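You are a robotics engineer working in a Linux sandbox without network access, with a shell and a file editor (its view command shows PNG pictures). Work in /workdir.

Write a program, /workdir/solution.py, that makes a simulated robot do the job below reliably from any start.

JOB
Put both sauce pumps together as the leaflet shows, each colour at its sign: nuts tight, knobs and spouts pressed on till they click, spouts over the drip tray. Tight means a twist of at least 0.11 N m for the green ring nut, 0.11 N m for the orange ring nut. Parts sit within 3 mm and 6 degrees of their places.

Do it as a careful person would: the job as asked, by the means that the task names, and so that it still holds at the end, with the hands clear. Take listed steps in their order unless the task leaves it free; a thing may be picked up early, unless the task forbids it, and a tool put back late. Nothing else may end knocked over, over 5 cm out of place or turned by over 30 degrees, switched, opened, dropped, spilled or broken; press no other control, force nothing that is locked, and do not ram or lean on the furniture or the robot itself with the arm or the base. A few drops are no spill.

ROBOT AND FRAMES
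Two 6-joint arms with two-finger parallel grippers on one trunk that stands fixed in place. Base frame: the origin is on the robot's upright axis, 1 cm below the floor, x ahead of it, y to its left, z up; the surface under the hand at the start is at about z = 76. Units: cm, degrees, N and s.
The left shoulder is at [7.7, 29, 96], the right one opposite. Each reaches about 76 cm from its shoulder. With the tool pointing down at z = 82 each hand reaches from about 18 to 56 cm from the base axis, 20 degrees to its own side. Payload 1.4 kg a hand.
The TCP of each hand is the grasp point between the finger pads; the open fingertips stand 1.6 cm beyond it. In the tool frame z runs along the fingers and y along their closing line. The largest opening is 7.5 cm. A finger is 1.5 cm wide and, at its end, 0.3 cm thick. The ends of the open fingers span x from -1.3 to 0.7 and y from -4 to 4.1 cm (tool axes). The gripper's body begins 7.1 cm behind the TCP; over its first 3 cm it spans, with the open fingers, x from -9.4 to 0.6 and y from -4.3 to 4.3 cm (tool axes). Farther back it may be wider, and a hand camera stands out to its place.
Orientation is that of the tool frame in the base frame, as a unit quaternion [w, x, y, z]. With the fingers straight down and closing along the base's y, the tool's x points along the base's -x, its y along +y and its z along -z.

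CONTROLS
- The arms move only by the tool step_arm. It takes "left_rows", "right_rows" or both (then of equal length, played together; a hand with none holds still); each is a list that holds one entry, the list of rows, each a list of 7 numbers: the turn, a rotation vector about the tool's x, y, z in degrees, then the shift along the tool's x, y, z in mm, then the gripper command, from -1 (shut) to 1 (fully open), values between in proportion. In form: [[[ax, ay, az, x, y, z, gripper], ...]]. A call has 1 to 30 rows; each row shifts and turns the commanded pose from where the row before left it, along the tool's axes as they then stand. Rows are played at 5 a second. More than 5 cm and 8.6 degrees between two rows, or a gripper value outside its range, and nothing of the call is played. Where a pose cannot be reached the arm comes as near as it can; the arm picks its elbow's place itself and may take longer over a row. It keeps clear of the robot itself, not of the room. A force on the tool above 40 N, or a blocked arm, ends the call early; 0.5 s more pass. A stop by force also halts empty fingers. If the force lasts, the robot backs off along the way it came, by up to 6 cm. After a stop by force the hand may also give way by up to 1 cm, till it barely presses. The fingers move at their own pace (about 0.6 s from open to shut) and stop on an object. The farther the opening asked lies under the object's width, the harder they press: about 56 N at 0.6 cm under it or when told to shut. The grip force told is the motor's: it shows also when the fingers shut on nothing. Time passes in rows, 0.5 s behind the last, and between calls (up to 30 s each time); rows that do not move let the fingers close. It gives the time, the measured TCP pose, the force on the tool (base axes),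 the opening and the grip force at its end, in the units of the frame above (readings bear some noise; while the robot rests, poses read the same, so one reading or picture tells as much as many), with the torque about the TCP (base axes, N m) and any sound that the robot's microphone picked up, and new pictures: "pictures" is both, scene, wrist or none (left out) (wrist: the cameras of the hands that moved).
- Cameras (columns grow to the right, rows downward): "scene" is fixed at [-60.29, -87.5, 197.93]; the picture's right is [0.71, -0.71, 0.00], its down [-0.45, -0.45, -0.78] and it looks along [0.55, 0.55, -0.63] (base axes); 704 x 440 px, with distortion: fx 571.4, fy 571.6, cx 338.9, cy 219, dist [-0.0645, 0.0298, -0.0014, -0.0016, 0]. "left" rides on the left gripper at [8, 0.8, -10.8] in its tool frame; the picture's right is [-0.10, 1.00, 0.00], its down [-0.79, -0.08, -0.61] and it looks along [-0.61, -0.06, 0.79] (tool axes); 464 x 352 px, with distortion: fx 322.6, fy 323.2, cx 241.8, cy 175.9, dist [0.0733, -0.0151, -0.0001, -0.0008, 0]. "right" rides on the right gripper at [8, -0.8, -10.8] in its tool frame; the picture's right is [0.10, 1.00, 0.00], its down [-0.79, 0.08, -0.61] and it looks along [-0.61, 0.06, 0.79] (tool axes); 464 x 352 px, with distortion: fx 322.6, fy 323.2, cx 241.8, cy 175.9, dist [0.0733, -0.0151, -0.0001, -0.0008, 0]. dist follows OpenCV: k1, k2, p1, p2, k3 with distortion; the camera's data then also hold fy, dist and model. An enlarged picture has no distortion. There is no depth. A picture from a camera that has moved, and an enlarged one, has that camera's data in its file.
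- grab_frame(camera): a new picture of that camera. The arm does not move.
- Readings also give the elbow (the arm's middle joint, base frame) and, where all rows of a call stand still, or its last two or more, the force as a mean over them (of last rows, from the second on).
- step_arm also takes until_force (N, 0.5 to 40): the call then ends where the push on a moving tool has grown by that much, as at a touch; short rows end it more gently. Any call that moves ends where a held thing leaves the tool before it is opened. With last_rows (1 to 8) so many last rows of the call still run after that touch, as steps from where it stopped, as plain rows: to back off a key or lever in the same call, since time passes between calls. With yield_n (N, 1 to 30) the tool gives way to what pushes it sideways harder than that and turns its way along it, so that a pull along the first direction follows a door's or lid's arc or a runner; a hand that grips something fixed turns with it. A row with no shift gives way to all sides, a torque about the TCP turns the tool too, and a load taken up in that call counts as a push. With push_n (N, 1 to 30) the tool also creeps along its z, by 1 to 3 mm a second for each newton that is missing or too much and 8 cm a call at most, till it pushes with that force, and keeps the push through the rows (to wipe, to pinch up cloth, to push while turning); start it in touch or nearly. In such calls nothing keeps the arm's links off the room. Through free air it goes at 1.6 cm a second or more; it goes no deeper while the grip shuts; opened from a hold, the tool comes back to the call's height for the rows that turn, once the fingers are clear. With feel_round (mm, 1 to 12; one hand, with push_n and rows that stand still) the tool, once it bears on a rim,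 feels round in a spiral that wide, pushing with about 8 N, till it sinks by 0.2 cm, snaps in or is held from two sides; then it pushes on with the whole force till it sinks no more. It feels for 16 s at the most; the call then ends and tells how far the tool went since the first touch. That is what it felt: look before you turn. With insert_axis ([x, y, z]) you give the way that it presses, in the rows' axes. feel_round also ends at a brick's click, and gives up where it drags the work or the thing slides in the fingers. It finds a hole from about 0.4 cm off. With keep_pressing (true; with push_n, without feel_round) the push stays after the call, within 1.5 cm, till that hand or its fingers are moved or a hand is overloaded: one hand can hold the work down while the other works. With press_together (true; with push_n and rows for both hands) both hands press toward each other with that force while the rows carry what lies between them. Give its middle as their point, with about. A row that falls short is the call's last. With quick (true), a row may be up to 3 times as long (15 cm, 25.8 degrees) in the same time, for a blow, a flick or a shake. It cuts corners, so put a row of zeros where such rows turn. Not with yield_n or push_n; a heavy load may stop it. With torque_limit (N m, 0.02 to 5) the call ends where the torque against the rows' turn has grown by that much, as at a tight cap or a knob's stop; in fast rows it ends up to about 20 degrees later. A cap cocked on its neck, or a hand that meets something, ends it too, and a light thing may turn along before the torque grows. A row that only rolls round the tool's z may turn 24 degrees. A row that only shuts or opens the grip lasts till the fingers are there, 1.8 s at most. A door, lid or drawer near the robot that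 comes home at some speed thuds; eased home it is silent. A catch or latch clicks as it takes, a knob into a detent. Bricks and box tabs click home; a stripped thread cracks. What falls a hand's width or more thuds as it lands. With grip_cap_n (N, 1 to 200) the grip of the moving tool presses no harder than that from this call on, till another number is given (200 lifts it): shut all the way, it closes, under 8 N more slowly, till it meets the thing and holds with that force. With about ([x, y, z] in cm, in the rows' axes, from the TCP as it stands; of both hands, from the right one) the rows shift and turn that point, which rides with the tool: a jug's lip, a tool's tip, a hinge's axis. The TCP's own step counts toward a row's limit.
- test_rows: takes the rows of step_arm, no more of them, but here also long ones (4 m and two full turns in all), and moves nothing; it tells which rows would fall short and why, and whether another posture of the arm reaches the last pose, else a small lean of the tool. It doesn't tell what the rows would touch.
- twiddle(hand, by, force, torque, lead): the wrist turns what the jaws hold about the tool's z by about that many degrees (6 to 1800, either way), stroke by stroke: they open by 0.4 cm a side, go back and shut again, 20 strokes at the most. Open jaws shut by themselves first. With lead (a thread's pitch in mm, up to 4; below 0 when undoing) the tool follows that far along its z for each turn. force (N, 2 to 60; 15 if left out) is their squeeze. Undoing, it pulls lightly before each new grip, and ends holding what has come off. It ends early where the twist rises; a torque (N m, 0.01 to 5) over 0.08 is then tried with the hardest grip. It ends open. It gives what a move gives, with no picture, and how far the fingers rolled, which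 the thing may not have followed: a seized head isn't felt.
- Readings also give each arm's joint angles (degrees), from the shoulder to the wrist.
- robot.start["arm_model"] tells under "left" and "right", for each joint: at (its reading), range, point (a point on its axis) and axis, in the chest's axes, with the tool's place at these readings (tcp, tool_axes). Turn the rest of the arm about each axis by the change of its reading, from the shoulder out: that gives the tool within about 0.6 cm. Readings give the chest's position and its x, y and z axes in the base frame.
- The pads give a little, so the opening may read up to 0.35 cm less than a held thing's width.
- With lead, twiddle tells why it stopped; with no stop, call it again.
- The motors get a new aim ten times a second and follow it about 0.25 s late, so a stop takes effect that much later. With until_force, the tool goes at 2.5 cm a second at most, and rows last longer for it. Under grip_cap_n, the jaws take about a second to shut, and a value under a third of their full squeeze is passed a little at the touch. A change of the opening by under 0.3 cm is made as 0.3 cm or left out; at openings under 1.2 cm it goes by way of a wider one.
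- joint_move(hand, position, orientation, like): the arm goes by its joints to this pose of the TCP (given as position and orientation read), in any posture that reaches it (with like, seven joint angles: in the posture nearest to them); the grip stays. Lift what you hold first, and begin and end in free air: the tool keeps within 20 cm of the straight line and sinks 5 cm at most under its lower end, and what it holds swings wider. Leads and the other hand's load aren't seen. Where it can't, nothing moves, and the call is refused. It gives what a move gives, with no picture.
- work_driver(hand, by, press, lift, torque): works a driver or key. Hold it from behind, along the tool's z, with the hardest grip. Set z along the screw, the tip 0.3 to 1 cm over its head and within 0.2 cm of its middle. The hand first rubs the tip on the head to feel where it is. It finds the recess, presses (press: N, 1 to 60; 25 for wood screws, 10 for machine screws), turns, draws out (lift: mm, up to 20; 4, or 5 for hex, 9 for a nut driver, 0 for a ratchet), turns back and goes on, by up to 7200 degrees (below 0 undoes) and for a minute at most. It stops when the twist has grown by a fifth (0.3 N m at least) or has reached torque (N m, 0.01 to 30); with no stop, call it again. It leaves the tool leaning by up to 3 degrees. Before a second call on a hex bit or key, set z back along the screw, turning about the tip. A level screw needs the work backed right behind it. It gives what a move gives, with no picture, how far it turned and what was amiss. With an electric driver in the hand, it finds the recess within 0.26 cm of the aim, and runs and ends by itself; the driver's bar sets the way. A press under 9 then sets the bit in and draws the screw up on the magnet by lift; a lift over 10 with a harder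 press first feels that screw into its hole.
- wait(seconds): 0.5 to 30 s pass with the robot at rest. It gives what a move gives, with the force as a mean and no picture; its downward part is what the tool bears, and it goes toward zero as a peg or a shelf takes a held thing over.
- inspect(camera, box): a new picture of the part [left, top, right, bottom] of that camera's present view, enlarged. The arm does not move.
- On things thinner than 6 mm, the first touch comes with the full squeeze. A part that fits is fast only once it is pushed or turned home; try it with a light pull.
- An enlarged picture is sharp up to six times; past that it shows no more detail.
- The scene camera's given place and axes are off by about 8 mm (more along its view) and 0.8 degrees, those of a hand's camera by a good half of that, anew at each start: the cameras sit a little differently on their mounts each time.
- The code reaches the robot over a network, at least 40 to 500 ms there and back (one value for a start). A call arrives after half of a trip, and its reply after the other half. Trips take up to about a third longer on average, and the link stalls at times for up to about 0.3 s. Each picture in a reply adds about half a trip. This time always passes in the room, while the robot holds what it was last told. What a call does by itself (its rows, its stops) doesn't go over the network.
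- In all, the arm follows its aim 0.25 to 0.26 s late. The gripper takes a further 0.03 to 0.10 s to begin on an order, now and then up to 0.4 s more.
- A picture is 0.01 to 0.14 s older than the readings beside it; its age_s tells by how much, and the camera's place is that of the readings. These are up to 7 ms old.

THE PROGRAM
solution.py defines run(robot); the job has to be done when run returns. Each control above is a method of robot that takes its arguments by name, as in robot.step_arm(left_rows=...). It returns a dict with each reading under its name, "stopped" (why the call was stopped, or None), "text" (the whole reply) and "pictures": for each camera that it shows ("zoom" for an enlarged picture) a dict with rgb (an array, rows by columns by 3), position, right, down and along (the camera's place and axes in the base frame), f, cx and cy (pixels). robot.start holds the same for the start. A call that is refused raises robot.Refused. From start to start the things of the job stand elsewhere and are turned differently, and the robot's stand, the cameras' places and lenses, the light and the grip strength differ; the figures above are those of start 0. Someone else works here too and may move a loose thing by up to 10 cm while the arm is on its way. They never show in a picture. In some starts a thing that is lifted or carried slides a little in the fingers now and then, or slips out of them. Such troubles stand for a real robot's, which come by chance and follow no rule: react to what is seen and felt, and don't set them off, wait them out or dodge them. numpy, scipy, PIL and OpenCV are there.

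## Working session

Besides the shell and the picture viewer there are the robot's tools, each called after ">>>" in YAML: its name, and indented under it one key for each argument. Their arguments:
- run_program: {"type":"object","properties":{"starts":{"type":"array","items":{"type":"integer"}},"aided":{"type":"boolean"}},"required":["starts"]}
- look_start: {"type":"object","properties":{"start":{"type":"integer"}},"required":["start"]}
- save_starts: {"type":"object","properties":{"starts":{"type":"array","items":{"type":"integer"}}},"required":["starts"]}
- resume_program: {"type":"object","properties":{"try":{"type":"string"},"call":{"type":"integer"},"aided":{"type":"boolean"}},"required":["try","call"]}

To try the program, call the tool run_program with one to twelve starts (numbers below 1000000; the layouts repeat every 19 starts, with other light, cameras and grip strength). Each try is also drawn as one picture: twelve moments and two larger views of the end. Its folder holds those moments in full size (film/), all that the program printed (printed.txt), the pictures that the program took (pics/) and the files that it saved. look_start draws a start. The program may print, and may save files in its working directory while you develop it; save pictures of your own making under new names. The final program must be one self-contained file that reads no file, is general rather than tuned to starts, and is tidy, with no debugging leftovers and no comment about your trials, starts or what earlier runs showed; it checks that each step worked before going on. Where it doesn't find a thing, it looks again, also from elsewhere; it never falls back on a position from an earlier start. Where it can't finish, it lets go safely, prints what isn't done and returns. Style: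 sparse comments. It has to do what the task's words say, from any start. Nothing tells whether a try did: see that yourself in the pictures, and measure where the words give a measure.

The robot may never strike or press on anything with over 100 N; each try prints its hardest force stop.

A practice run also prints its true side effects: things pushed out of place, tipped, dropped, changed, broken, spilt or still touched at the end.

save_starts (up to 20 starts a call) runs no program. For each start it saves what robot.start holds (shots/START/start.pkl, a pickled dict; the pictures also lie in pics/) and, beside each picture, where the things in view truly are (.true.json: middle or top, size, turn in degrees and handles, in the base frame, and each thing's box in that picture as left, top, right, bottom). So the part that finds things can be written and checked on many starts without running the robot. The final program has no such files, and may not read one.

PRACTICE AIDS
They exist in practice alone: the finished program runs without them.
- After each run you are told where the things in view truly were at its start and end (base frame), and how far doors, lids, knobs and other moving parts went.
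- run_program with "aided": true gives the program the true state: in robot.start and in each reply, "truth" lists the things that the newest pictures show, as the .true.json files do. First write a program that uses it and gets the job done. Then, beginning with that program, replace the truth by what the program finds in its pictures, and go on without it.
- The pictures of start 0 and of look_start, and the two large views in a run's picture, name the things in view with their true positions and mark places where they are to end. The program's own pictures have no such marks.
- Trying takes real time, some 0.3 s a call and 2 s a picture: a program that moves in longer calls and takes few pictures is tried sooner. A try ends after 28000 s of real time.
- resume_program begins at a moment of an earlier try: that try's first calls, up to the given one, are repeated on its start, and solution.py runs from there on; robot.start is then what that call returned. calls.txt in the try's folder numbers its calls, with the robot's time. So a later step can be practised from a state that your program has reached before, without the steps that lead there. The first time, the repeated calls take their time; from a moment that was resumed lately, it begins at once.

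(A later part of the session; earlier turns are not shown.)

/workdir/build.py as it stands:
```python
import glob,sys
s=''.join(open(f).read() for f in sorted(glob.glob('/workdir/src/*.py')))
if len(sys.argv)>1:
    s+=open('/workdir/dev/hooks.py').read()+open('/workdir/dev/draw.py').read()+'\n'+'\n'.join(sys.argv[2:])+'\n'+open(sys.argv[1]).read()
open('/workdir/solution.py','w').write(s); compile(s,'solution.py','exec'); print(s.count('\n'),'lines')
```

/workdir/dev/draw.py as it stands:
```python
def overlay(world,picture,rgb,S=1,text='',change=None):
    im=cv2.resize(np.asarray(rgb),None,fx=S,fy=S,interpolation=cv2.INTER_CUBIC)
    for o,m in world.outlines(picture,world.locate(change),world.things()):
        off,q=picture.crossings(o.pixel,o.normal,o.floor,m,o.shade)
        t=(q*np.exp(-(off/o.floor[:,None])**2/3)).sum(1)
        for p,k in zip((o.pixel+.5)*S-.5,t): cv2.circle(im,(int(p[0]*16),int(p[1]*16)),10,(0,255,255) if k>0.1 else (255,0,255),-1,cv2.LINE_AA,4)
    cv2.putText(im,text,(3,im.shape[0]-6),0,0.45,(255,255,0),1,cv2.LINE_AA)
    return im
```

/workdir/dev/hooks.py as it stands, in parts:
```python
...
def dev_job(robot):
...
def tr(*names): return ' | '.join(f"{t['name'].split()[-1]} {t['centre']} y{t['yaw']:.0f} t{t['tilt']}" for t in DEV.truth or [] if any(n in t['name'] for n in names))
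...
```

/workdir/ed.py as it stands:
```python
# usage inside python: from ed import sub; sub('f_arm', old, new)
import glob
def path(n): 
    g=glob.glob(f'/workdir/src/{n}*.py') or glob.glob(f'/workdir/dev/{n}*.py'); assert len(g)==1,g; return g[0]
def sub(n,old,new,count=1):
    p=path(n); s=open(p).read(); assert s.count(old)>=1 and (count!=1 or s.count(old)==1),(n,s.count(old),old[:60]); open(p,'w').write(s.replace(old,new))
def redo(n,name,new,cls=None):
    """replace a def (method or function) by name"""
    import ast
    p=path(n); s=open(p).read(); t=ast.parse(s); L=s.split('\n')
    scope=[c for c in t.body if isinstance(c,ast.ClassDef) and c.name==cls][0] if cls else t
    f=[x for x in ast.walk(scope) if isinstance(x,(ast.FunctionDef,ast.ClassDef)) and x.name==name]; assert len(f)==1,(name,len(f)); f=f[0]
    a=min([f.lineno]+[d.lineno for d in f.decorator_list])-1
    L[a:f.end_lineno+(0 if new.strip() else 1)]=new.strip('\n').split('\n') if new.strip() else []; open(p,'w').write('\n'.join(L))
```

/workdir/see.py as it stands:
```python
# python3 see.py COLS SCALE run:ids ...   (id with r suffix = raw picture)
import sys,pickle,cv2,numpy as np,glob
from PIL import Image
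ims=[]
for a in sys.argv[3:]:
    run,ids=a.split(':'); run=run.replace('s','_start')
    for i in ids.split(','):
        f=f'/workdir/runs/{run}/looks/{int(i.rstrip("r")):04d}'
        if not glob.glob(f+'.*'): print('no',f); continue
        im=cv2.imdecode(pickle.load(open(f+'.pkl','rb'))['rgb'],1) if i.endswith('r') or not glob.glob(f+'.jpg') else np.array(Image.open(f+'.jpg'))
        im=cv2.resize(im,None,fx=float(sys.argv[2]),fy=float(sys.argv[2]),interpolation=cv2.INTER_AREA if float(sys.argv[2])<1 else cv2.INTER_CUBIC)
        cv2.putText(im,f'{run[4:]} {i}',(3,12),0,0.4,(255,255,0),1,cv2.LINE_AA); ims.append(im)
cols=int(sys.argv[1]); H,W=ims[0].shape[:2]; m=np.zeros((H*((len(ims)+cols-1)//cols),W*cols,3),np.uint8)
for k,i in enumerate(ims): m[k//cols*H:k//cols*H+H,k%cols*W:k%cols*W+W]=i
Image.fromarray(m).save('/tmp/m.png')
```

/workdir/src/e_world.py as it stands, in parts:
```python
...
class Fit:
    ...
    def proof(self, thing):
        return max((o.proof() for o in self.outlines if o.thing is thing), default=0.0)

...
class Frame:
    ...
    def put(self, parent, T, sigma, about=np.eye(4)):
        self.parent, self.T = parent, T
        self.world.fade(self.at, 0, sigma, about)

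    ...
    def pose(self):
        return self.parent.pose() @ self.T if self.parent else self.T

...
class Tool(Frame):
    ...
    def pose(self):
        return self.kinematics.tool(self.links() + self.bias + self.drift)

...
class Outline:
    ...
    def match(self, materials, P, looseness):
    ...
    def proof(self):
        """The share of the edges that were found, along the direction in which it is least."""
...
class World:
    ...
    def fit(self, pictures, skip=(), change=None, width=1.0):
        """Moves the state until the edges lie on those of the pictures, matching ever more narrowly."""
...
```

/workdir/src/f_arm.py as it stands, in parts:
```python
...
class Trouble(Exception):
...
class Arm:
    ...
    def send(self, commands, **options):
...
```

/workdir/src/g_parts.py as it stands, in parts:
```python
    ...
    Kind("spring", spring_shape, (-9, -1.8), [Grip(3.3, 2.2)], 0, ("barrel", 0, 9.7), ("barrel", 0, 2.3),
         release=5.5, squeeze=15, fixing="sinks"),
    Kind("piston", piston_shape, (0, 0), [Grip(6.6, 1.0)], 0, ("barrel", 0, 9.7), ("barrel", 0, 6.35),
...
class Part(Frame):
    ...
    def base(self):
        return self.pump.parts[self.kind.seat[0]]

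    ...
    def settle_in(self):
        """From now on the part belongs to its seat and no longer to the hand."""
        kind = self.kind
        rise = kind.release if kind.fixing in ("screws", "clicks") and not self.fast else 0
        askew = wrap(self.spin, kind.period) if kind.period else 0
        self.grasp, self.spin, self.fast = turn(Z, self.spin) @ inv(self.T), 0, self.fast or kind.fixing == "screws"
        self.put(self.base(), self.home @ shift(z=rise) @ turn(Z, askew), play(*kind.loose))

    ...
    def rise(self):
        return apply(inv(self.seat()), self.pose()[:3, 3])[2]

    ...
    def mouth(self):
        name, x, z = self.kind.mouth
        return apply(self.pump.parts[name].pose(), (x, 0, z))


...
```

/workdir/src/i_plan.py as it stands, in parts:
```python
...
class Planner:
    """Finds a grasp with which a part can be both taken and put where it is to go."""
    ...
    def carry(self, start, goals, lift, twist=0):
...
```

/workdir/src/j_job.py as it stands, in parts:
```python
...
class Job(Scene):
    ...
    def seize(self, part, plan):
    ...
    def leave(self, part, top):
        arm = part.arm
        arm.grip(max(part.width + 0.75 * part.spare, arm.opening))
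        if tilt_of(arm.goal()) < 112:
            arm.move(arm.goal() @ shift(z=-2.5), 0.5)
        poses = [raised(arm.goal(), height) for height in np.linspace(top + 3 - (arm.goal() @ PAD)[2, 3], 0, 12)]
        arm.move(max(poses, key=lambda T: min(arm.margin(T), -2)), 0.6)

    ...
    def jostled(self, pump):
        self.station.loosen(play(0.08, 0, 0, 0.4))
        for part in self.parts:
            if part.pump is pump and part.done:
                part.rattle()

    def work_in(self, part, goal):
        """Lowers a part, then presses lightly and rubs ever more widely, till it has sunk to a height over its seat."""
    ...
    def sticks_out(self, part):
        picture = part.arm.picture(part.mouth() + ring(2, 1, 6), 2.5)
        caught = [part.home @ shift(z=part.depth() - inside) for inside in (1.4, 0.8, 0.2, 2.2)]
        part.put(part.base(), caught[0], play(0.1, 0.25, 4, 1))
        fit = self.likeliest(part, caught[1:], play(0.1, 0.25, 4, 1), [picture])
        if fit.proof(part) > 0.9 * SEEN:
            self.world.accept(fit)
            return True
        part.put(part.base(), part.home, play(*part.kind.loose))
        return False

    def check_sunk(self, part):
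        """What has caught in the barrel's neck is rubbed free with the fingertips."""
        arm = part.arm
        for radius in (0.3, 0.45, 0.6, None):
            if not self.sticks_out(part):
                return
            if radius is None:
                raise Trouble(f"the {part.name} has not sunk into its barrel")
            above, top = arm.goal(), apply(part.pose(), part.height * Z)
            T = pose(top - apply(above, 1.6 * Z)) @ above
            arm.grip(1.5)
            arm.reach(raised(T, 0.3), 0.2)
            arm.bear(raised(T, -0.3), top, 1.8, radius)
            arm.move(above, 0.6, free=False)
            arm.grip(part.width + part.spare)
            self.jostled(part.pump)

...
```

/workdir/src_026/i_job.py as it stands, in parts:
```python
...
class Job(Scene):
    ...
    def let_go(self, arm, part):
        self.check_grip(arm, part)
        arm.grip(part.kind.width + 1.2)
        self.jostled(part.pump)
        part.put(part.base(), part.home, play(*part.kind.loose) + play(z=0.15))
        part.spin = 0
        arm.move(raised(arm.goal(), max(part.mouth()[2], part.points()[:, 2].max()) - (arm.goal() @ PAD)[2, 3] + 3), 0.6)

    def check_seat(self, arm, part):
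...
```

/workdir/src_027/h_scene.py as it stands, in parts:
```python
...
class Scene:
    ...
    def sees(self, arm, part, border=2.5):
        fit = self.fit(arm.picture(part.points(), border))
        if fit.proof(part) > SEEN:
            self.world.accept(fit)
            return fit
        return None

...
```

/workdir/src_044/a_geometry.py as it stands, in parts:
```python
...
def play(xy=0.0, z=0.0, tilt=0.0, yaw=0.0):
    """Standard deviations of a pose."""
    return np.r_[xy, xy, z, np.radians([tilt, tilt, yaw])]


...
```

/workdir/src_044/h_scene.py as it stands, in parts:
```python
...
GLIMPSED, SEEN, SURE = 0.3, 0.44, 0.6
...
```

```bash
cd /workdir && cat > e.py <<'EOF'
from ed import *
sub('j_job','if fit.proof(part) > 0.9 * SEEN:','if fit.proof(part) > SEEN:')
redo('j_job','check_sunk','''
    def check_sunk(self, part):
        """What has caught in the barrel's neck is taken again, set upright and rubbed in."""
        for _ in range(3):
            if not self.sticks_out(part):
                return
            if plan := Planner(self, part).carry(part.pose(), [part.pose()], 3):
                self.seize(part, plan)
                self.work_in(part, min(part.kind.release, part.rise() - 0.4) + 0.15)
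                self.jostled(part.pump)
                part.settle_in()
                self.leave(part, part.mouth()[2] + 1)
        if self.sticks_out(part):
            raise Trouble(f"the {part.name} has not sunk into its barrel")
''')
sub('g_parts','release=5.5, squeeze=15, fixing="sinks"','release=5.5, fixing="sinks"')
sub('j_job','''        part.put(part.base(), caught[0], play(0.1, 0.25, 4, 1))
''','''        part.spin = 0
        part.put(part.base(), caught[0], play(0.1, 0.25, 4, 1))
''')
EOF
python3 e.py; cat > dev/x_sunk.py <<'EOF'
def run(robot):
    try:
        sc=dev_job(robot); p=sc.parts[A]; arm=p.arm; arm.send([arm.command]); arm.partner.reply=arm.reply
        sc.check_sunk(p)
        print('   T',f'{p.rise():.2f}',tr('spring',p.pump.name+' pump barrel')[:130])
    except Exception: traceback.print_exc(file=sys.stdout)
EOF
python3 build.py dev/x_sunk.py 'FROM="045s11",338' A=9
```

```text
2281 lines
```

>>> resume_program:
  try: "045_start11"
  call: 338
  aided: true

```text
start 11: the program ran to its end; ended at 894 s after 54 calls; force stops 0; side effects: none; picture: runs/051_start11/film.png
truly, at the start (base frame, cm): sauce station middle [50.4, 6.1, 76.5], turned -93.0 degrees; sauce jar middle [61.4, 23.2, 79.0], turned -93.0 degrees; green jar lid middle [62.0, 33.7, 76.1], turned -93.0 degrees; green pump barrel middle [45.5, 22.4, 79.6], turned -101.0 degrees; valve ball middle [36.6, 11.7, 75.0], turned -16.0 degrees; pump spring middle [40.6, 27.3, 76.7], turned -93.0 degrees; green piston middle [49.7, 28.7, 79.0], turned -93.0 degrees; portion collar middle [40.9, 32.8, 75.5], turned -93.0 degrees; sauce jar middle [56.7, -11.9, 79.0], turned -94.0 degrees; orange jar lid middle [56.1, -22.3, 76.1], turned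 -94.0 degrees; orange pump barrel middle [44.9, -9.1, 79.6], turned -94.0 degrees; valve ball middle [35.9, -8.1, 75.5], turned -94.0 degrees; pump spring middle [35.6, -13.5, 76.7], turned -94.0 degrees; orange piston middle [44.4, -15.9, 79.0], turned -94.0 degrees; portion collar middle [35.2, -19.0, 75.5], turned -94.0 degrees; green ring nut middle [41.2, 38.8, 75.6], turned -93.0 degrees
truly, at the end (base frame, cm): sauce station middle [50.4, 6.1, 76.5], turned -93.0 degrees; sauce jar middle [54.1, 10.8, 79.3], turned -93.0 degrees; green jar lid middle [54.1, 10.7, 84.2], turned -93.0 degrees; green pump barrel middle [56.3, 10.6, 81.4], turned -93.0 degrees; valve ball middle [56.3, 10.6, 77.8], turned 67.0 degrees; pump spring middle [56.2, 10.6, 80.8], turned -108.0 degrees; green piston middle [49.7, 28.7, 79.0], turned -93.0 degrees; portion collar middle [40.9, 32.8, 75.5], turned -93.0 degrees; sauce jar middle [53.5, 1.2, 79.3], turned -93.0 degrees; orange jar lid middle [53.5, 1.2, 84.2], turned -93.0 degrees; orange pump barrel middle [55.8, 1.1, 81.4], turned -93.0 degrees; valve ball middle [55.8, 1.1, 77.8], turned -126.0 degrees; pump spring middle [55.8, 1.3, 86.6], turned -93.0 degrees; orange piston middle [44.4, -15.8, 79.0], turned -94.0 degrees; portion collar middle [35.2, -19.0, 75.5], turned -94.0 degrees; green ring nut middle [41.2, 38.8, 75.6], turned -93.0 degrees
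9] yaw 0.0 tilt 0.0
  finds[373] orange spring False 0.00 0.33 [70.85  6.41 74.8 ] yaw 129.4 tilt 87.1
  finds[374] orange spring False 0.00 0.22 [70.37  6.33 75.27] yaw 141.4 tilt 87.9
  finds[375] orange spring False 0.00 0.26 [68.07  9.27 74.91] yaw 135.0 tilt 90.7
  finds[376] orange spring False 0.00 0.27 [61.29  5.53 85.22] yaw -142.5 tilt 81.0
  travel[377] right to [ 44.33 -17.3   94.91] err [ 0.03 -0.25  0.03] q [ 17.  26. -11.  62.   7. -28.]
  take_bearings[378] 0.66 [ 0.09 -0.05  0.07  0.01 -0.1   0.05]
   look 378 r x1.0 rfing:78 rfing:63 stat:67 gtray:69 glid:58 gbarr:67 gknob:72 otray:79 ojar:57 olid:80 obarr:56 opist:60
  finds[379] orange spring False 0.00 0.15 [41.78  5.88 75.59] yaw 0.0 tilt 0.4
  finds[380] orange spring False 0.00 0.31 [41.9   9.43 75.6 ] yaw -0.0 tilt 0.4
  finds[381] orange spring False 0.00 0.01 [41.24  2.45 75.56] yaw 0.0 tilt 0.1
  finds[382] orange spring False 0.00 0.31 [41.93  9.3  76.78] yaw -96.2 tilt 91.8
  finds[383] orange spring False 0.00 0.02 [41.57 13.26 76.01] yaw -87.5 tilt 76.9
  finds[384] orange spring False 0.00 0.00 [45.74  4.69 76.8 ] yaw -25.3 tilt 91.4
  finds[385] orange spring False 0.00 0.02 [43.36  6.98 76.62] yaw -43.2 tilt 85.0
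  travel[386] right to [55.77 -6.44 92.01] err [-0.15 -0.01  0.  ] q [ 24.  58. -57.  65.   6. -15.]
  take_bearings[387] 0.73 [ 0.04  0.   -0.06  0.02 -0.02  0.05]
   look 387 r x1.0 rfing:67 rfing:78 stat:82 gtray:72 glid:78 gbarr:77 otray:74 ojar:59 olid:79 obarr:68
  travel[388] right to [32.5  -3.22 96.23] err [-0.07  0.34 -0.2 ] q [ 45.  30. -20.  75.  -0.  -2.]
  take_bearings[389] 0.66 [-0.02  0.03  0.02  0.02  0.04 -0.03]
   look 389 r x1.0 rfing:75 rfing:77 stat:62 gtray:62 gjar:49 glid:75 gbarr:61 gpist:71 gknob:57 otray:85 ojar:66 olid:65
  finds[390] orange spring False 0.00 0.05 [40.31  1.81 74.96] yaw 0.0 tilt 0.1
  finds[391] orange spring False 0.00 0.02 [41.29  3.75 76.35] yaw 153.1 tilt 90.0
  finds[392] orange spring False 0.00 0.04 [41.24  5.33 76.76] yaw 88.9 tilt 94.4
Traceback (most recent call last):
  File "solution.py", line 2279, in run
    sc.check_sunk(p)
    ~~~~~~~~~~~~~^^^
  File "solution.py", line 2054, in check_sunk
    self.seize(part, plan)
    ~~~~~~~~~~^^^^^^^^^^^^
  File "solution.py", line 1790, in seize
    self.confirm(part)
    ~~~~~~~~~~~~^^^^^^
  File "solution.py", line 1763, in confirm
    raise Trouble(f"the {gone[0].name} was not where it had been")
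<run_path>.Trouble: the orange spring was not where it had been
```

```bash
cd /workdir && cut -c1-200 runs/051*/printed.txt | head -40; ls runs/051*/looks | head -30
```

```text
  likeliest[340] orange spring score 0.39 proof 0.62 station 0.72
   look 340 r x2.3 rfing:78 rfing:79 gjar:58 glid:84 gbarr:76 olid:85 obarr:74 ospri:54
  sticks_out[340] True 0.48 rise 6.33
  travel[341] left to [ 28.    37.43 102.  ] err [-0.19 -0.22 -0.41] q [18. -9. 13. 74. -7. 19.]
  move[343] right err [-0.04  0.02  1.31] F [-0.6 -0.3 -0.4] M [-0.01  0.05  0.  ]
  travel[343] right to [54.84  1.96 93.25] err [-0.04  0.02  1.31] q [ 36.  45. -33.  36. -11.  -1.]
  sees[344] orange spring False 0.42 [55.46  1.73 85.09] yaw -2.1 tilt 8.0
  travel[345] right to [ 38.58 -17.85  99.81] err [ 0.45  0.28 -0.77] q [ 20.  25. -19.  80.   0.  -2.]
   look 346 r x1.0 rfing:76 rfing:80 stat:62 gtray:66 gjar:59 glid:60 otray:74 ojar:72 olid:77 obarr:69 opist:68 oknob:78 ospou:55
  travel[347] right to [ 41.21  -5.75 102.19] err [-0.32  0.07  0.56] q [ 34.  21. -21.  64.   0.  -2.]
   look 348 r x1.0 rfing:81 rfing:74 stat:67 gtray:70 gjar:59 glid:75 gbarr:68 gpist:65 gcoll:69 gknob:77 gspou:66 otray:80 ojar:63 olid:75 obarr:46
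   look 349 r x3.8 gjar:71 glid:84 gbarr:79 ojar:69 olid:83 obarr:65 ospri:46
  finds[349] orange spring True 0.52 0.52 [55.51  1.75 84.83] yaw -1.9 tilt 7.4
  travel[350] right to [51.05 -7.27 97.32] err [-0.17  0.1  -0.7 ] q [ 23.  41. -37.  63.  18. -37.]
   look 351 r x1.0 rfing:81 rfing:81 stat:56 gtray:73 gjar:24 glid:80 gbarr:68 gnut:69 gcoll:66 gknob:77 ojar:63 olid:76 obarr:58
   look 352 r x2.9 gtray:79 glid:85 gbarr:81 olid:78 obarr:68 ospri:43
  finds[352] orange spring True 0.46 0.50 [55.62  1.83 84.71] yaw -2.0 tilt 7.5
  travel[353] right to [33.22 -2.92 95.91] err [-0.03 -0.17 -0.47] q [44. 21. -5. 61. -7. 23.]
   look 354 r x1.0 rfing:60 rfing:75 stat:63 gtray:66 gjar:37 glid:75 gbarr:65 gpist:69 gknob:75 gspou:51 otray:76 ojar:63 olid:67 obarr:51 opist:70
  finds[355] orange spring False 0.00 0.40 [55.37  1.67 84.83] yaw -2.2 tilt 9.3
  finds[356] orange spring False 0.00 0.03 [41.87  0.65 75.61] yaw -0.0 tilt 0.0
  finds[357] orange spring False 0.00 0.01 [41.06  4.26 76.8 ] yaw 84.0 tilt 92.2
  finds[358] orange spring False 0.00 0.02 [40.95 -0.27 76.59] yaw -90.2 tilt 92.1
  finds[359] orange spring False 0.00 0.00 [41.03  0.92 76.46] yaw -88.0 tilt 91.3
  finds[360] orange spring False 0.00 0.03 [41.28  9.26 76.5 ] yaw 33.9 tilt 90.0
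  travel[361] right to [ 40.27   0.61 102.2 ] err [ 0.   -0.04  0.3 ] q [ 43.  34. -40.  75. -14.  30.]
   look 362 r x1.0 rfing:77 rfing:72 stat:79 gtray:78 gjar:63 glid:74 gbarr:66 otray:83 ojar:58 olid:71 obarr:45
  finds[363] orange spring False 0.00 0.31 [69.5   5.31 74.06] yaw 0.0 tilt 0.0
  finds[364] orange spring False 0.00 0.33 [70.57  4.2  74.08] yaw 0.0 tilt 0.0
  finds[365] orange spring False 0.00 0.33 [72.45  7.45 75.36] yaw 119.3 tilt 97.9
  finds[366] orange spring False 0.00 0.35 [74.2   3.91 74.9 ] yaw 119.7 tilt 80.4
  finds[367] orange spring False 0.00 0.33 [73.61  6.97 74.58] yaw -98.1 tilt 72.8
  finds[368] orange spring False 0.00 0.23 [73.08  2.97 75.85] yaw -95.0 tilt 102.3
  travel[369] right to [ 42.5    2.79 102.2 ] err [0.03 0.05 0.08] q [ 41.  44. -55.  77.   1.  -3.]
  take_bearings[370] 0.66 [ 0.06  0.02 -0.06  0.07 -0.01  0.07]
   look 370 r x1.0 rfing:81 rfing:80 stat:72 gtray:69 gjar:65 glid:75 gbarr:66 gpist:65 gnut:69 gcoll:77 gknob:80 gspou:60 ojar:54 olid:63 obarr:50
  finds[371] orange spring False 0.00 0.41 [67.63  6.21 74.09] yaw 0.0 tilt 0.0
  finds[372] orange spring False 0.00 0.35 [67.08  7.22 74.09] yaw 0.0 tilt 0.0
  finds[373] orange spring False 0.00 0.33 [70.85  6.41 74.8 ] yaw 129.4 tilt 87.1
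  finds[374] orange spring False 0.00 0.22 [70.37  6.33 75.27] yaw 141.4 tilt 87.9
0340.jpg
0340.pkl
0344.pkl
0346.jpg
0346.pkl
0348.jpg
0348.pkl
0349.jpg
0349.pkl
0351.jpg
0351.pkl
0352.jpg
0352.pkl
0354.jpg
0354.pkl
0355.pkl
0356.pkl
0357.pkl
0358.pkl
0359.pkl
0360.pkl
0362.jpg
0362.pkl
0363.pkl
0364.pkl
0365.pkl
0366.pkl
0367.pkl
0368.pkl
0370.jpg
```

```bash
cd /workdir && cat src/d_vision.py src/e_world.py
```

```text
# ---------------------------------------------------------------- pictures

def blur(image, sigma):
    return cv2.GaussianBlur(image.astype(np.float32), (0, 0), sigma)


def bar(way, length, width):
    half = int(length / 2) + 2
    grid = np.mgrid[-half:half + 1, -half:half + 1].T @ [way, way[::-1] * [1, -1]]
    return np.uint8((np.abs(grid) <= np.maximum([length / 2, width / 2], [1.5, 0.5])).all(-1))


def pixels_at(image, where):
    return cv2.remap(image, where.astype(np.float32), None, cv2.INTER_LINEAR)


class Picture:
    def __init__(self, data, camera, skip=()):
        self.camera, self.skip, self.f, self.centre = camera, skip, data["f"], np.array([data["cx"], data["cy"]])
        rgb = blur(np.asarray(data["rgb"]), 0.8)
        self.size = np.array(rgb.shape[1::-1])
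        self.whiteness = np.log(rgb.min(-1) + 20)
        self.chroma = np.log((rgb[..., ::2] + 8) / (rgb[..., 1:2] + 8))
        mixed = rgb @ np.float32([[0.33, 0.9, 0.3], [0.34, -0.9, 0.3], [0.33, 0, -0.6]])
        self.brightness = mixed[..., 0] + 30
        level = 32 * blur(self.brightness, 8)[..., None]
        self.gx, self.gy = cv2.Scharr(mixed, -1, 1, 0) / level, cv2.Scharr(mixed, -1, 0, 1) / level
        self.grain = max(0.005, 2 * np.percentile(norm(self.gx), 30))

    def project(self, points):
        return points[..., :2] / np.maximum(points[..., 2:], 0.1) * self.f + self.centre

    def rays(self, pixels):
        return unit(np.c_[(pixels - self.centre) / self.f, np.ones(len(pixels))])

    def holds(self, pixels):
        return ((pixels > 4) & (pixels < self.size - 5)).all(-1)

    def crossings(self, pixel, normal, sigma, materials, shade):
        """The likeliest edges along each normal: their offsets and how well they suit."""
        reach = int(2.5 * sigma.max()) + 3
        steps = np.arange(-reach, reach + 1)
        line = pixel[:, None] + steps[:, None] * normal[:, None]
        tangent = normal[:, None, ::-1] * [-1, 1]
        gx, gy = (sum(pixels_at(g, line + k * tangent) for k in (-1.5, 0, 1.5)) / 3 for g in (self.gx, self.gy))
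        nx, ny = np.float32(normal.T[:, :, None, None])
        across = gx * nx + gy * ny
        strength, askew = norm(across), norm(gy * nx - gx * ny)[:, 1:-1]
        before, here, after = strength[:, :-2], strength[:, 1:-1], strength[:, 2:]
        quality = ((here > before) & (here >= after) & (askew < 0.5 * here)) * np.sqrt(np.clip((here - self.grain) / 0.04, 0, 1))
        quality *= np.where(shade[:, None] * across[:, 1:-1, 0] < 0, 0.2, 1)

        seen = [pixels_at(self.chroma, line[:, 1:-1] + k * normal[:, None]) for k in (-2.5, 2.5)]
        due = CHROMA[materials][:, :, None]
        contrast = norm(due[1] - due[0])
        step = norm(seen[1] - seen[0] - 0.8 * (due[1] - due[0])) / (0.18 + np.where(contrast, 0.3 * contrast, 0.6 * norm(due[0])))
        misfit = sum(np.nan_to_num(m) ** 2 for m in (step, norm(seen[0] - due[0]) / 0.45, norm(seen[1] - due[1]) / 0.45))
        quality *= np.exp(-misfit / 2)

        offset = steps[1:-1] + np.clip(0.5 * (before - after) / (before - 2 * here + after - 1e-9), -0.5, 0.5)
        best = np.argsort(-quality * np.exp(-(offset / sigma[:, None]) ** 2 / 4), axis=1)[:, :5]
        return np.take_along_axis(offset, best, 1), np.take_along_axis(quality, best, 1)

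    def coils(self, axis):
        """The same view, with edges only round the patches where fine wires cross an axis (given in pixels a cm)."""
        def filtered(image, operation, length, width):
            return cv2.morphologyEx(image, operation, bar(unit(axis), length * norm(axis), width * norm(axis)))

        fine = np.log(filtered(self.brightness, cv2.MORPH_CLOSE, 0.42, 0) / filtered(self.brightness, cv2.MORPH_OPEN, 0.42, 0))
        patches = np.clip((fine - 0.025 - 1.5 * np.percentile(fine, 30)) / 0.08, 0, 1)
        patches = blur(filtered(filtered(patches, cv2.MORPH_CLOSE, 0.45, 0.1), cv2.MORPH_OPEN, 0.65, 0.25), 1)
        view = copy.copy(self)
        view.gx, view.gy = (cv2.Scharr(np.dstack([patches] * 3), -1, *order) / 220 for order in ((1, 0), (0, 1)))
        return view

    def glitters(self, outline):
        """Whether polished metal shows inside an outline."""
        mask = cv2.fillConvexPoly(np.zeros(self.whiteness.shape, np.uint8), cv2.convexHull(np.int32(outline)), 1) > 0
        white, chroma = self.whiteness[mask], self.chroma[mask]
        usual, bright = np.percentile(white, [40, 96])
        return bright - usual > 0.25 and norm(chroma[white >= bright].mean(0)) < 0.25

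    def evidence(self, tolerance):
        """Maps of how much each pixel speaks for each material, then for edges of eight directions."""
        maps = [blur(np.nan_to_num(np.exp(-(norm(self.chroma - c) / 0.3) ** 2)), tolerance) for c in CHROMA]
        streaks = [cv2.morphologyEx(self.whiteness, cv2.MORPH_OPEN, bar(way[:2], 23, 0)) for way in ring(1, 0, 48)[:24]]
        glints = np.clip(4 * (self.whiteness - np.max(streaks, 0)), 0, 1) * maps[GREY]
        maps[SHINY] = blur(cv2.dilate(glints, np.ones((7, 7))), tolerance)
        for a in np.arange(8) * np.pi / 8:
            edge = norm(self.gx * np.cos(a) + self.gy * np.sin(a)) - 1.5 * norm(self.gy * np.cos(a) - self.gx * np.sin(a))
            edge = np.clip((edge - self.grain) / 0.03, 0, 1)
            maps.append(np.hypot(1, 0.8 * tolerance) * (blur(edge, tolerance) - 0.7 * blur(edge, 4 * tolerance + 3)))
        return np.array(maps)


# ---------------------------------------------------------------- where things are

@dataclasses.dataclass
class Fit:
    change: np.ndarray
    P: np.ndarray
    outlines: list

    def score(self, thing):
        """The share of the edges of a thing and its load that were found."""
        group = [o for o in self.outlines if o.thing.rests_on(thing)]
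        return sum(o.support * len(o.pixel) for o in group) / (sum(len(o.pixel) for o in group) + 20)

    def proof(self, thing):
        return max((o.proof() for o in self.outlines if o.thing is thing), default=0.0)

    def missing(self):
        """The things that should be in plain view and are not."""
        return {o.thing for o in self.outlines if o.support < 0.12 and len(o.pixel) > 80}


class Frame:
    """A pose relative to its parent; its error takes six entries of the world's state."""

    def __init__(self, world, name, parent, T, sigma, shape=None):
        self.world, self.name, self.shape, self.at = world, name, shape, world.reserve()
        self.lost = False
        world.frames.append(self)
        self.put(parent, T, sigma)

    def put(self, parent, T, sigma, about=np.eye(4)):
        self.parent, self.T = parent, T
        self.world.fade(self.at, 0, sigma, about)

    def loosen(self, sigma, about=np.eye(4)):
        self.world.fade(self.at, 1, sigma, about)

    def pose(self):
        return self.parent.pose() @ self.T if self.parent else self.T

    def known(self):
        return not self.lost and (not self.parent or self.parent.known())

    def rests_on(self, other):
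        return self is other or bool(self.parent) and self.parent.rests_on(other)

    def locate(self, change, known):
        """The pose after a change of the state, and how it moves with the state."""
        if self not in known:
            T = nudged(self.T, change[self.at])
            base, H = self.parent.locate(change, known) if self.parent else (np.eye(4), np.zeros((6, len(change))))
            H = adjoint(inv(T)) @ H
            H[:, self.at] += np.eye(6)
            known[self] = base @ T, H
        return known[self]

    def correct(self, change):
        self.T = nudged(self.T, change[self.at])


class Tool(Frame):
    """The true hand: the joints as read, plus a lasting bias and a drift with posture, less the backlash."""

    def __init__(self, world, name, kinematics, q):
        super().__init__(world, name, None, None, np.radians([2.0] * 6), hand_shape())
        self.kinematics, self.q, self.q_seen, self.way = kinematics, q, np.zeros(6), np.ones(6)
        self.bias, self.drift, self.backlash = np.zeros((3, 6))
        self.drift_at, self.backlash_at, self.astray = world.reserve(), world.reserve(), False
        world.fade(self.backlash_at, 0, np.radians([0.15] * 6))

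    def links(self):
        return self.q - self.way * self.backlash

    def pose(self):
        return self.kinematics.tool(self.links() + self.bias + self.drift)

    def joints(self, T):
        return self.kinematics.joints(T) - self.bias - self.drift

    def locate(self, change, known):
        if self not in known:
            q = self.links() + self.bias + self.drift + change[self.at] + change[self.drift_at] - self.way * change[self.backlash_at]
            T, H = self.kinematics.tool(q), np.zeros((6, len(change)))
            J = self.kinematics.jacobian(q, T)
            H[:, self.at], H[:, self.drift_at], H[:, self.backlash_at] = J, J, -J * self.way
            known[self] = T, H
        return known[self]

    def correct(self, change):
        self.bias, self.drift = self.bias + change[self.at], self.drift + change[self.drift_at]
        self.backlash = self.backlash + change[self.backlash_at]

    def wander(self):
        """The drift changes with the way gone, and most of all as the elbow nears straight."""
        travel, stretch = norm(self.q - self.q_seen), np.ptp(np.minimum([self.q[2], self.q_seen[2]], STRETCHED))
        if travel > 0.001:
            keep = np.exp(-travel - 0.03)
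            self.world.fade(self.drift_at, keep, np.radians([0.3] * 6) * np.sqrt(1 - keep ** 2) + 0.025 * stretch)
            self.drift, self.q_seen, self.astray = keep * self.drift, self.q, self.astray or stretch > 0.1

    def take_bearings(self, picture):
        """Tries other drifts when the hand is too far astray for the edges to match."""
        world, self.astray = self.world, False
        trials = itertools.product((0, -0.7, 0.7), (0, 0.6, -0.6, 1.2, -1.2), [0], (0, 1.6, -1.6), [0], [0])
        best, change = (0.45, 0), np.zeros(len(world.P))
        for trial in sorted(trials, key=np.count_nonzero):
            change[self.drift_at] = np.radians(trial)
            fit = world.fit([picture], (), change)
            if fit.score(world.table) > best[0]:
                best = fit.score(world.table), fit.change[self.drift_at] * any(trial)
            if best[0] > 0.58:
                break
        self.drift = self.drift + best[1]


class Outline:
    """The edges of one thing as they should appear in a picture."""

    def __init__(self, thing, picture, known, chosen=None):
        (C, H_camera), (T, H_thing) = picture.camera.locate(None, known), thing.locate(None, known)
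        M = inv(C) @ T
        self.thing, self.picture, self.H = thing, picture, H_thing - adjoint(inv(M)) @ H_camera
        points, along, real = thing.shape.edges(inv(M)[:3, 3])
        if chosen is None:
            pixel = picture.project(apply(M, points))
            chosen = np.flatnonzero(real & picture.holds(pixel))
            cell = pixel[chosen] // 3 @ [1, 500] + 250000 * thing.shape.samples[chosen, 9]
            chosen = chosen[np.unique(cell, return_index=True)[1]]
        points, along = points[chosen], along[chosen] @ M[:3, :3].T
        seen = apply(M, points)
        flat, scale = seen[:, :2] / seen[:, 2:], picture.f / seen[:, 2]
        self.chosen, self.pixel, self.range = chosen, picture.project(seen), norm(seen)
        self.normal = unit(along[:, :2] - flat * along[:, 2:])[:, ::-1] * [1, -1]
        push = np.c_[self.normal, -(self.normal * flat).sum(1)] * scale[:, None] @ M[:3, :3]
        self.J = np.c_[push, np.cross(points, push)]
        curve, slack, self.shade = thing.shape.samples[chosen, 9:].T
        self.floor = np.hypot(0.6, slack * scale)
        self.curves = np.unique(curve)[:, None] == curve
        self.axis = unit(picture.project(apply(M, Z)) - picture.project(M[:3, 3]))

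    def match(self, materials, P, looseness):
        picture, shade, scale = self.picture, self.shade, self.picture.f / self.range
        self.coiled = self.thing.shape.wiry and scale.mean() > 20
        if self.coiled:
            picture = picture.coils(scale.mean() * self.axis)
        elif self.thing.shape.wiry:
            shade = 0 * shade
        spread = np.sqrt(np.abs((self.J @ (self.H @ P @ self.H.T) * self.J).sum(1)))
        self.spread = np.minimum(spread, np.minimum(20, 0.8 * scale))
        sigma = np.hypot(self.floor, looseness * self.spread)
        materials[1, shade < 0] = ANY
        self.offsets, self.quality = picture.crossings(self.pixel, self.normal, sigma, materials, shade)

    def weigh(self, change, looseness):
        """What the matched edges tell of the thing's pose before the camera, as information."""
        sigma = np.hypot(self.floor, looseness * self.spread)
        miss = self.offsets - (self.J @ (self.H @ change))[:, None]
        likely = self.quality * np.exp(-(miss / sigma[:, None]) ** 2 / 3)
        total = likely.sum(1) + 1e-9
        trust = self.trust = total / (total + 0.1)
        self.support = trust.sum() / (len(trust) + 4)
        weight = trust / sigma ** 2 * np.clip(5 * self.support - 0.8, 1e-6, 1)
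        rows = np.c_[self.J, (likely * miss).sum(1) / total]
        # the points of one curve share most of their error
        shared = self.curves @ (weight[:, None] * rows)
        firmness = self.curves @ weight + 2 * self.curves.sum(1) / (self.curves @ sigma ** 2)
        A = rows.T @ (weight[:, None] * rows) - shared.T @ (shared / firmness[:, None])
        A = np.linalg.solve(np.eye(6) + A[:6, :6] * play(0.008, 0.008, 0.08, 0.08) ** 2, A[:6])
        return self.H.T @ A[:, :6] @ self.H, self.H.T @ A[:, 6]

    def proof(self):
        """The share of the edges that were found, along the direction in which it is least."""
        if self.coiled:
            return 1.15 * self.support
        a = np.arange(8) * np.pi / 8
        facing = (self.normal @ [np.cos(a), np.sin(a)]) ** 4
        share = ((self.trust @ facing + 8 * self.support) / (facing.sum(0) + 8)).min()
        if isinstance(self.thing.shape, Sphere):
            sectors = np.unique(np.degrees(np.arctan2(*self.normal.T)) // 30)
            share *= 0.9 * len(sectors) / 12 * self.picture.glitters(self.pixel)
        return share


class World:
    """A Kalman filter over the poses of all things and the errors of both arms and cameras."""

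    def __init__(self):
        self.frames, self.P = [], np.zeros((0, 0))
        self.table = Frame(self, "table", None, shift(z=75.5), play(z=1.5))
        self.trunk = Frame(self, "trunk", None, shift(), play(), trunk_shape())

    def reserve(self):
        self.P = np.pad(self.P, (0, 6))
        return slice(len(self.P) - 6, len(self.P))

    def fade(self, at, keep, sigma, about=np.eye(4)):
        self.P[at] *= keep
        self.P[:, at] *= keep
        self.P[at, at] += adjoint(about) * sigma ** 2 @ adjoint(about).T

    def things(self):
        return [frame for frame in self.frames if frame.shape and frame.known()]

    def locate(self, change=None):
        known = {}
        for frame in self.frames:
            frame.locate(np.zeros(len(self.P)) if change is None else change, known)
        return known

    def cast(self, known, things, eye, rays, owners=-1):
        """Depth, material and index of the first of things that each ray meets."""
        depth, material, index = np.full(len(rays), np.inf), np.full(len(rays), ANY), np.full(len(rays), -1)
        for i, thing in enumerate(things):
            T = known[thing][0]
            local = apply(inv(T), eye), rays @ T[:3, :3], np.full(len(rays), thing.shape.fringe) * (owners != i)
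            for solid in thing.shape.solids:
                reach = solid.depth(*local)
                nearer = reach < depth
                depth[nearer], material[nearer], index[nearer] = reach[nearer], solid.material, i
        return depth, material, index

    def outlines(self, picture, known, things):
        """Each thing's unhidden edges, with the materials to either side of them."""
        C = known[picture.camera][0]
        drafts = [Outline(thing, picture, known) for thing in things]
        owner = np.concatenate([np.full(len(o.pixel), i) for i, o in enumerate(drafts)])
        far = np.concatenate([o.range for o in drafts])
        pixels = np.vstack([o.pixel + k * o.normal for k in (0, -2.5, 2.5) for o in drafts])
        hits = self.cast(known, things, C[:3, 3], picture.rays(pixels) @ C[:3, :3].T, np.tile(owner, 3))
        depth, material, index = (a.reshape(3, -1) for a in hits)
        shown = (depth[0] > far - 0.15) & ((index == owner) | (depth > far - 1)).all(0)
        for i, draft in enumerate(drafts):
            keep = shown[owner == i]
            if keep.sum() > 5:
                yield Outline(draft.thing, picture, known, draft.chosen[keep]), material[1:, shown & (owner == i)]

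    def fit(self, pictures, skip=(), change=None, width=1.0):
        """Moves the state until the edges lie on those of the pictures, matching ever more narrowly."""
        change = np.zeros(len(self.P)) if change is None else change
        for step in range(12):
            looseness = width * 0.68 ** step
            if step % 4 == 0:
                matched_at, known, outlines = change, self.locate(change), []
                for picture in pictures:
                    for outline, materials in self.outlines(picture, known, self.things()):
                        if outline.thing not in [*skip, *picture.skip]:
                            outline.match(materials, self.P, looseness)
                            outlines.append(outline)
            A, b = np.zeros_like(self.P), np.zeros(len(self.P))
            for outline in outlines:
                more = outline.weigh(change - matched_at, looseness)
                A, b = A + more[0], b + more[1]
            P = np.linalg.solve(np.eye(len(A)) + self.P @ A, self.P)
            change = P @ (b + A @ change)
        return Fit(change, (P + P.T) / 2, outlines)

    def accept(self, fit):
        self.P = fit.P
        for frame in self.frames:
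            frame.correct(fit.change)

    def belief(self, fit, thing):
        """The proof of a find, the less if much of it would be hidden or its colour does not show."""
        if not fit.proof(thing):
            return 0.0
        known, picture, solids = self.locate(fit.change), fit.outlines[0].picture, thing.shape.solids
        C = known[picture.camera][0]
        rays = unit(apply(known[thing][0], np.vstack([0.7 * solid.points + 0.3 * solid.centre for solid in solids])) - C[:3, 3])
        depth, material, _ = self.cast(known, [thing], C[:3, 3], rays)
        pixels = picture.project(rays @ C[:3, :3])
        shown = (self.cast(known, self.things(), C[:3, 3], rays)[0] >= depth) & picture.holds(pixels)
        coloured = np.isin(material, (GREEN, ORANGE))
        right = norm(pixels_at(picture.chroma, pixels[None])[0] - CHROMA[material])[coloured & shown] < 0.4
        return fit.proof(thing) * min(1, 1.5 * shown.mean(), (2 * right.sum() + 0.6) / (len(right) + 1) if coloured.any() else 1)

    def floor(self, xy):
        """The points on which a thing would stand at these places."""
        points = np.c_[xy, np.full(len(xy), self.table.T[2, 3])]
        for thing in self.things():
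            for low, high, height in thing.shape.floors:
                local = apply(inv(thing.pose()), points)[:, :2]
                points[:, 2] = np.maximum(points[:, 2], ((local > low) & (local < high)).all(1) * (thing.pose()[2, 3] + height))
        return points

    def gap(self, points, things):
        """How near the points come to any of the things; below zero, how deep into one."""
        centre, least = points.mean(0), 3.0
        reach = norm(points - centre).max() + least
        for thing in things:
            to_thing = inv(thing.pose())
            local, middle = apply(to_thing, points), apply(to_thing, centre)
            for solid in thing.shape.solids:
                if norm(middle - solid.centre) < solid.radius + reach:
                    least = min(least, solid.distance(local).min())
        return least

    def sightings(self, picture, thing, places, turns, step, count):
        """The poses, of those given, at which a thing and its load best explain the picture."""
        known, things = self.locate(), self.things()
        group = [other for other in things if other.rests_on(thing)]
        C, T = known[picture.camera][0], known[thing][0]
        ray = C[:3, :3] @ picture.rays(picture.size[None] * [0.5, 0.3])[0]
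        distance = (np.median(places[:, 2]) - C[2, 3]) / min(ray[2], -0.3)
        middle = C[:3, 3] + distance * ray

        width, height = picture.size // 4
        coarse = picture.rays(4.0 * np.mgrid[:width, :height].T.reshape(-1, 2) + 1.5) @ C[:3, :3].T
        depth, behind, _ = self.cast(known, [other for other in things if other not in group], C[:3, 3], coarse)
        hits = C[:3, 3] + coarse * np.minimum(depth, 999)[:, None]
        covered = np.isfinite(depth) & (hits[:, 2] > self.floor(hits[:, :2])[:, 2] + 0.4)
        maps = picture.evidence(max(1.0, 0.6 * step * picture.f / distance))
        for layer, image in enumerate(maps):
            image[cv2.resize(np.uint8(covered | (behind == layer)).reshape(height, width), tuple(picture.size)) > 0] = 0.1
        maps[:, [0, -1]] = maps[:, :, [0, -1]] = 0.1

        scores, random, offsets = [], np.random.default_rng(0), np.float32(C[:3, :3].T @ (places - middle).T)
        for R in turns:
            trial = {**known, **{f: (pose(middle) @ R @ inv(T) @ known[f][0], known[f][1]) for f in group}}
            points, layers, number = [], [], max(25, 100 // len(group))
            for outline, _ in self.outlines(picture, trial, group):
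                some = random.permutation(len(outline.pixel))[:number]
                direction = np.round(np.arctan2(*outline.normal[some, ::-1].T) * 8 / np.pi).astype(int) % 8
                rays = unit(apply(trial[outline.thing][0], random.choice(outline.thing.shape.cloud, len(some))) - C[:3, 3])
                depth, material, _ = self.cast(trial, group, C[:3, 3], rays)
                points += [picture.rays(outline.pixel[some]) * outline.range[some, None], rays @ C[:3, :3] * depth[:, None]]
                layers += [len(CHROMA) + direction, material]
            points, layers = np.vstack(points), np.concatenate(layers)
            x, y, z = map(np.add.outer, np.float32(points[layers != ANY].T), offsets)
            u, v = (np.clip(a / z * float(picture.f) + float(centre + 0.5), 0, int(size - 1)).astype(np.int32)
                    for a, centre, size in zip((x, y), picture.centre, picture.size))
            scores.append(maps.take((np.int32(layers[layers != ANY, None]) * maps.shape[1] + v) * maps.shape[2] + u).mean(0))
        scores, best = np.array(scores), []
        for _ in range(count):
            i, j = np.unravel_index(scores.argmax(), scores.shape)
            best.append((scores[i, j], pose(places[j]) @ turns[i]))
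            alike = [norm(log_rot(R[:3, :3].T @ turns[i][:3, :3])) < 0.6 for R in turns]
            scores[np.outer(alike, norm(places - places[j]) < 0.8 + step)] = -1
            scores -= 0.03 * (norm(places - places[j]) < 24 * step)
        return best

    def guess(self, picture, thing, T):
        """The likeliest change of the state that makes a thing appear at T."""
        H = Outline(thing, picture, self.locate()).H
        noise = np.diag(play(0.2, 0.2, 10, 0.5) ** 2)
        return self.P @ H.T @ np.linalg.solve(H @ self.P @ H.T + noise, between(thing.pose(), T))
```

```bash
cd /workdir && python3 - <<'EOF'
import re,glob,collections
d=collections.defaultdict(list)
for f in sorted(glob.glob('runs/04[245]*/printed.txt')+glob.glob('runs/03[78]*/printed.txt')):
    for l in open(f):
        m=re.match(r'\s+sees\[\d+\] \w+ (\w+) (True|False) ([\d.]+)',l)
        if m: d[m[1]].append(float(m[3]))
for k,v in d.items(): print(k,len(v),sorted(v)[:14])
EOF
python3 see.py 3 1 051s11:340,344r,349,352,355r,344r
```

```text
jar 47 [0.01, 0.03, 0.07, 0.75, 0.75, 0.77, 0.79, 0.79, 0.8, 0.8, 0.8, 0.82, 0.82, 0.82]
lid 47 [0.0, 0.02, 0.12, 0.66, 0.68, 0.69, 0.71, 0.71, 0.75, 0.76, 0.77, 0.77, 0.77, 0.77]
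barrel 48 [0.67, 0.67, 0.68, 0.7, 0.7, 0.7, 0.71, 0.72, 0.72, 0.73, 0.74, 0.74, 0.75, 0.75]
ball 75 [0.0, 0.0, 0.0, 0.0, 0.0, 0.0, 0.0, 0.0, 0.0, 0.0, 0.0, 0.0, 0.0, 0.0]
spring 62 [0.0, 0.0, 0.0, 0.01, 0.01, 0.02, 0.02, 0.03, 0.04, 0.04, 0.04, 0.04, 0.05, 0.05]
piston 38 [0.54, 0.65, 0.67, 0.7, 0.7, 0.71, 0.72, 0.73, 0.73, 0.75, 0.75, 0.75, 0.75, 0.75]
nut 36 [0.67, 0.69, 0.71, 0.73, 0.73, 0.75, 0.76, 0.76, 0.76, 0.76, 0.77, 0.78, 0.78, 0.78]
collar 38 [0.01, 0.74, 0.76, 0.76, 0.77, 0.77, 0.77, 0.78, 0.78, 0.78, 0.78, 0.79, 0.79, 0.79]
knob 36 [0.56, 0.56, 0.58, 0.6, 0.63, 0.64, 0.64, 0.65, 0.65, 0.66, 0.66, 0.67, 0.67, 0.69]
spout 36 [0.66, 0.7, 0.72, 0.73, 0.73, 0.74, 0.74, 0.74, 0.75, 0.76, 0.76, 0.76, 0.76, 0.76]
```

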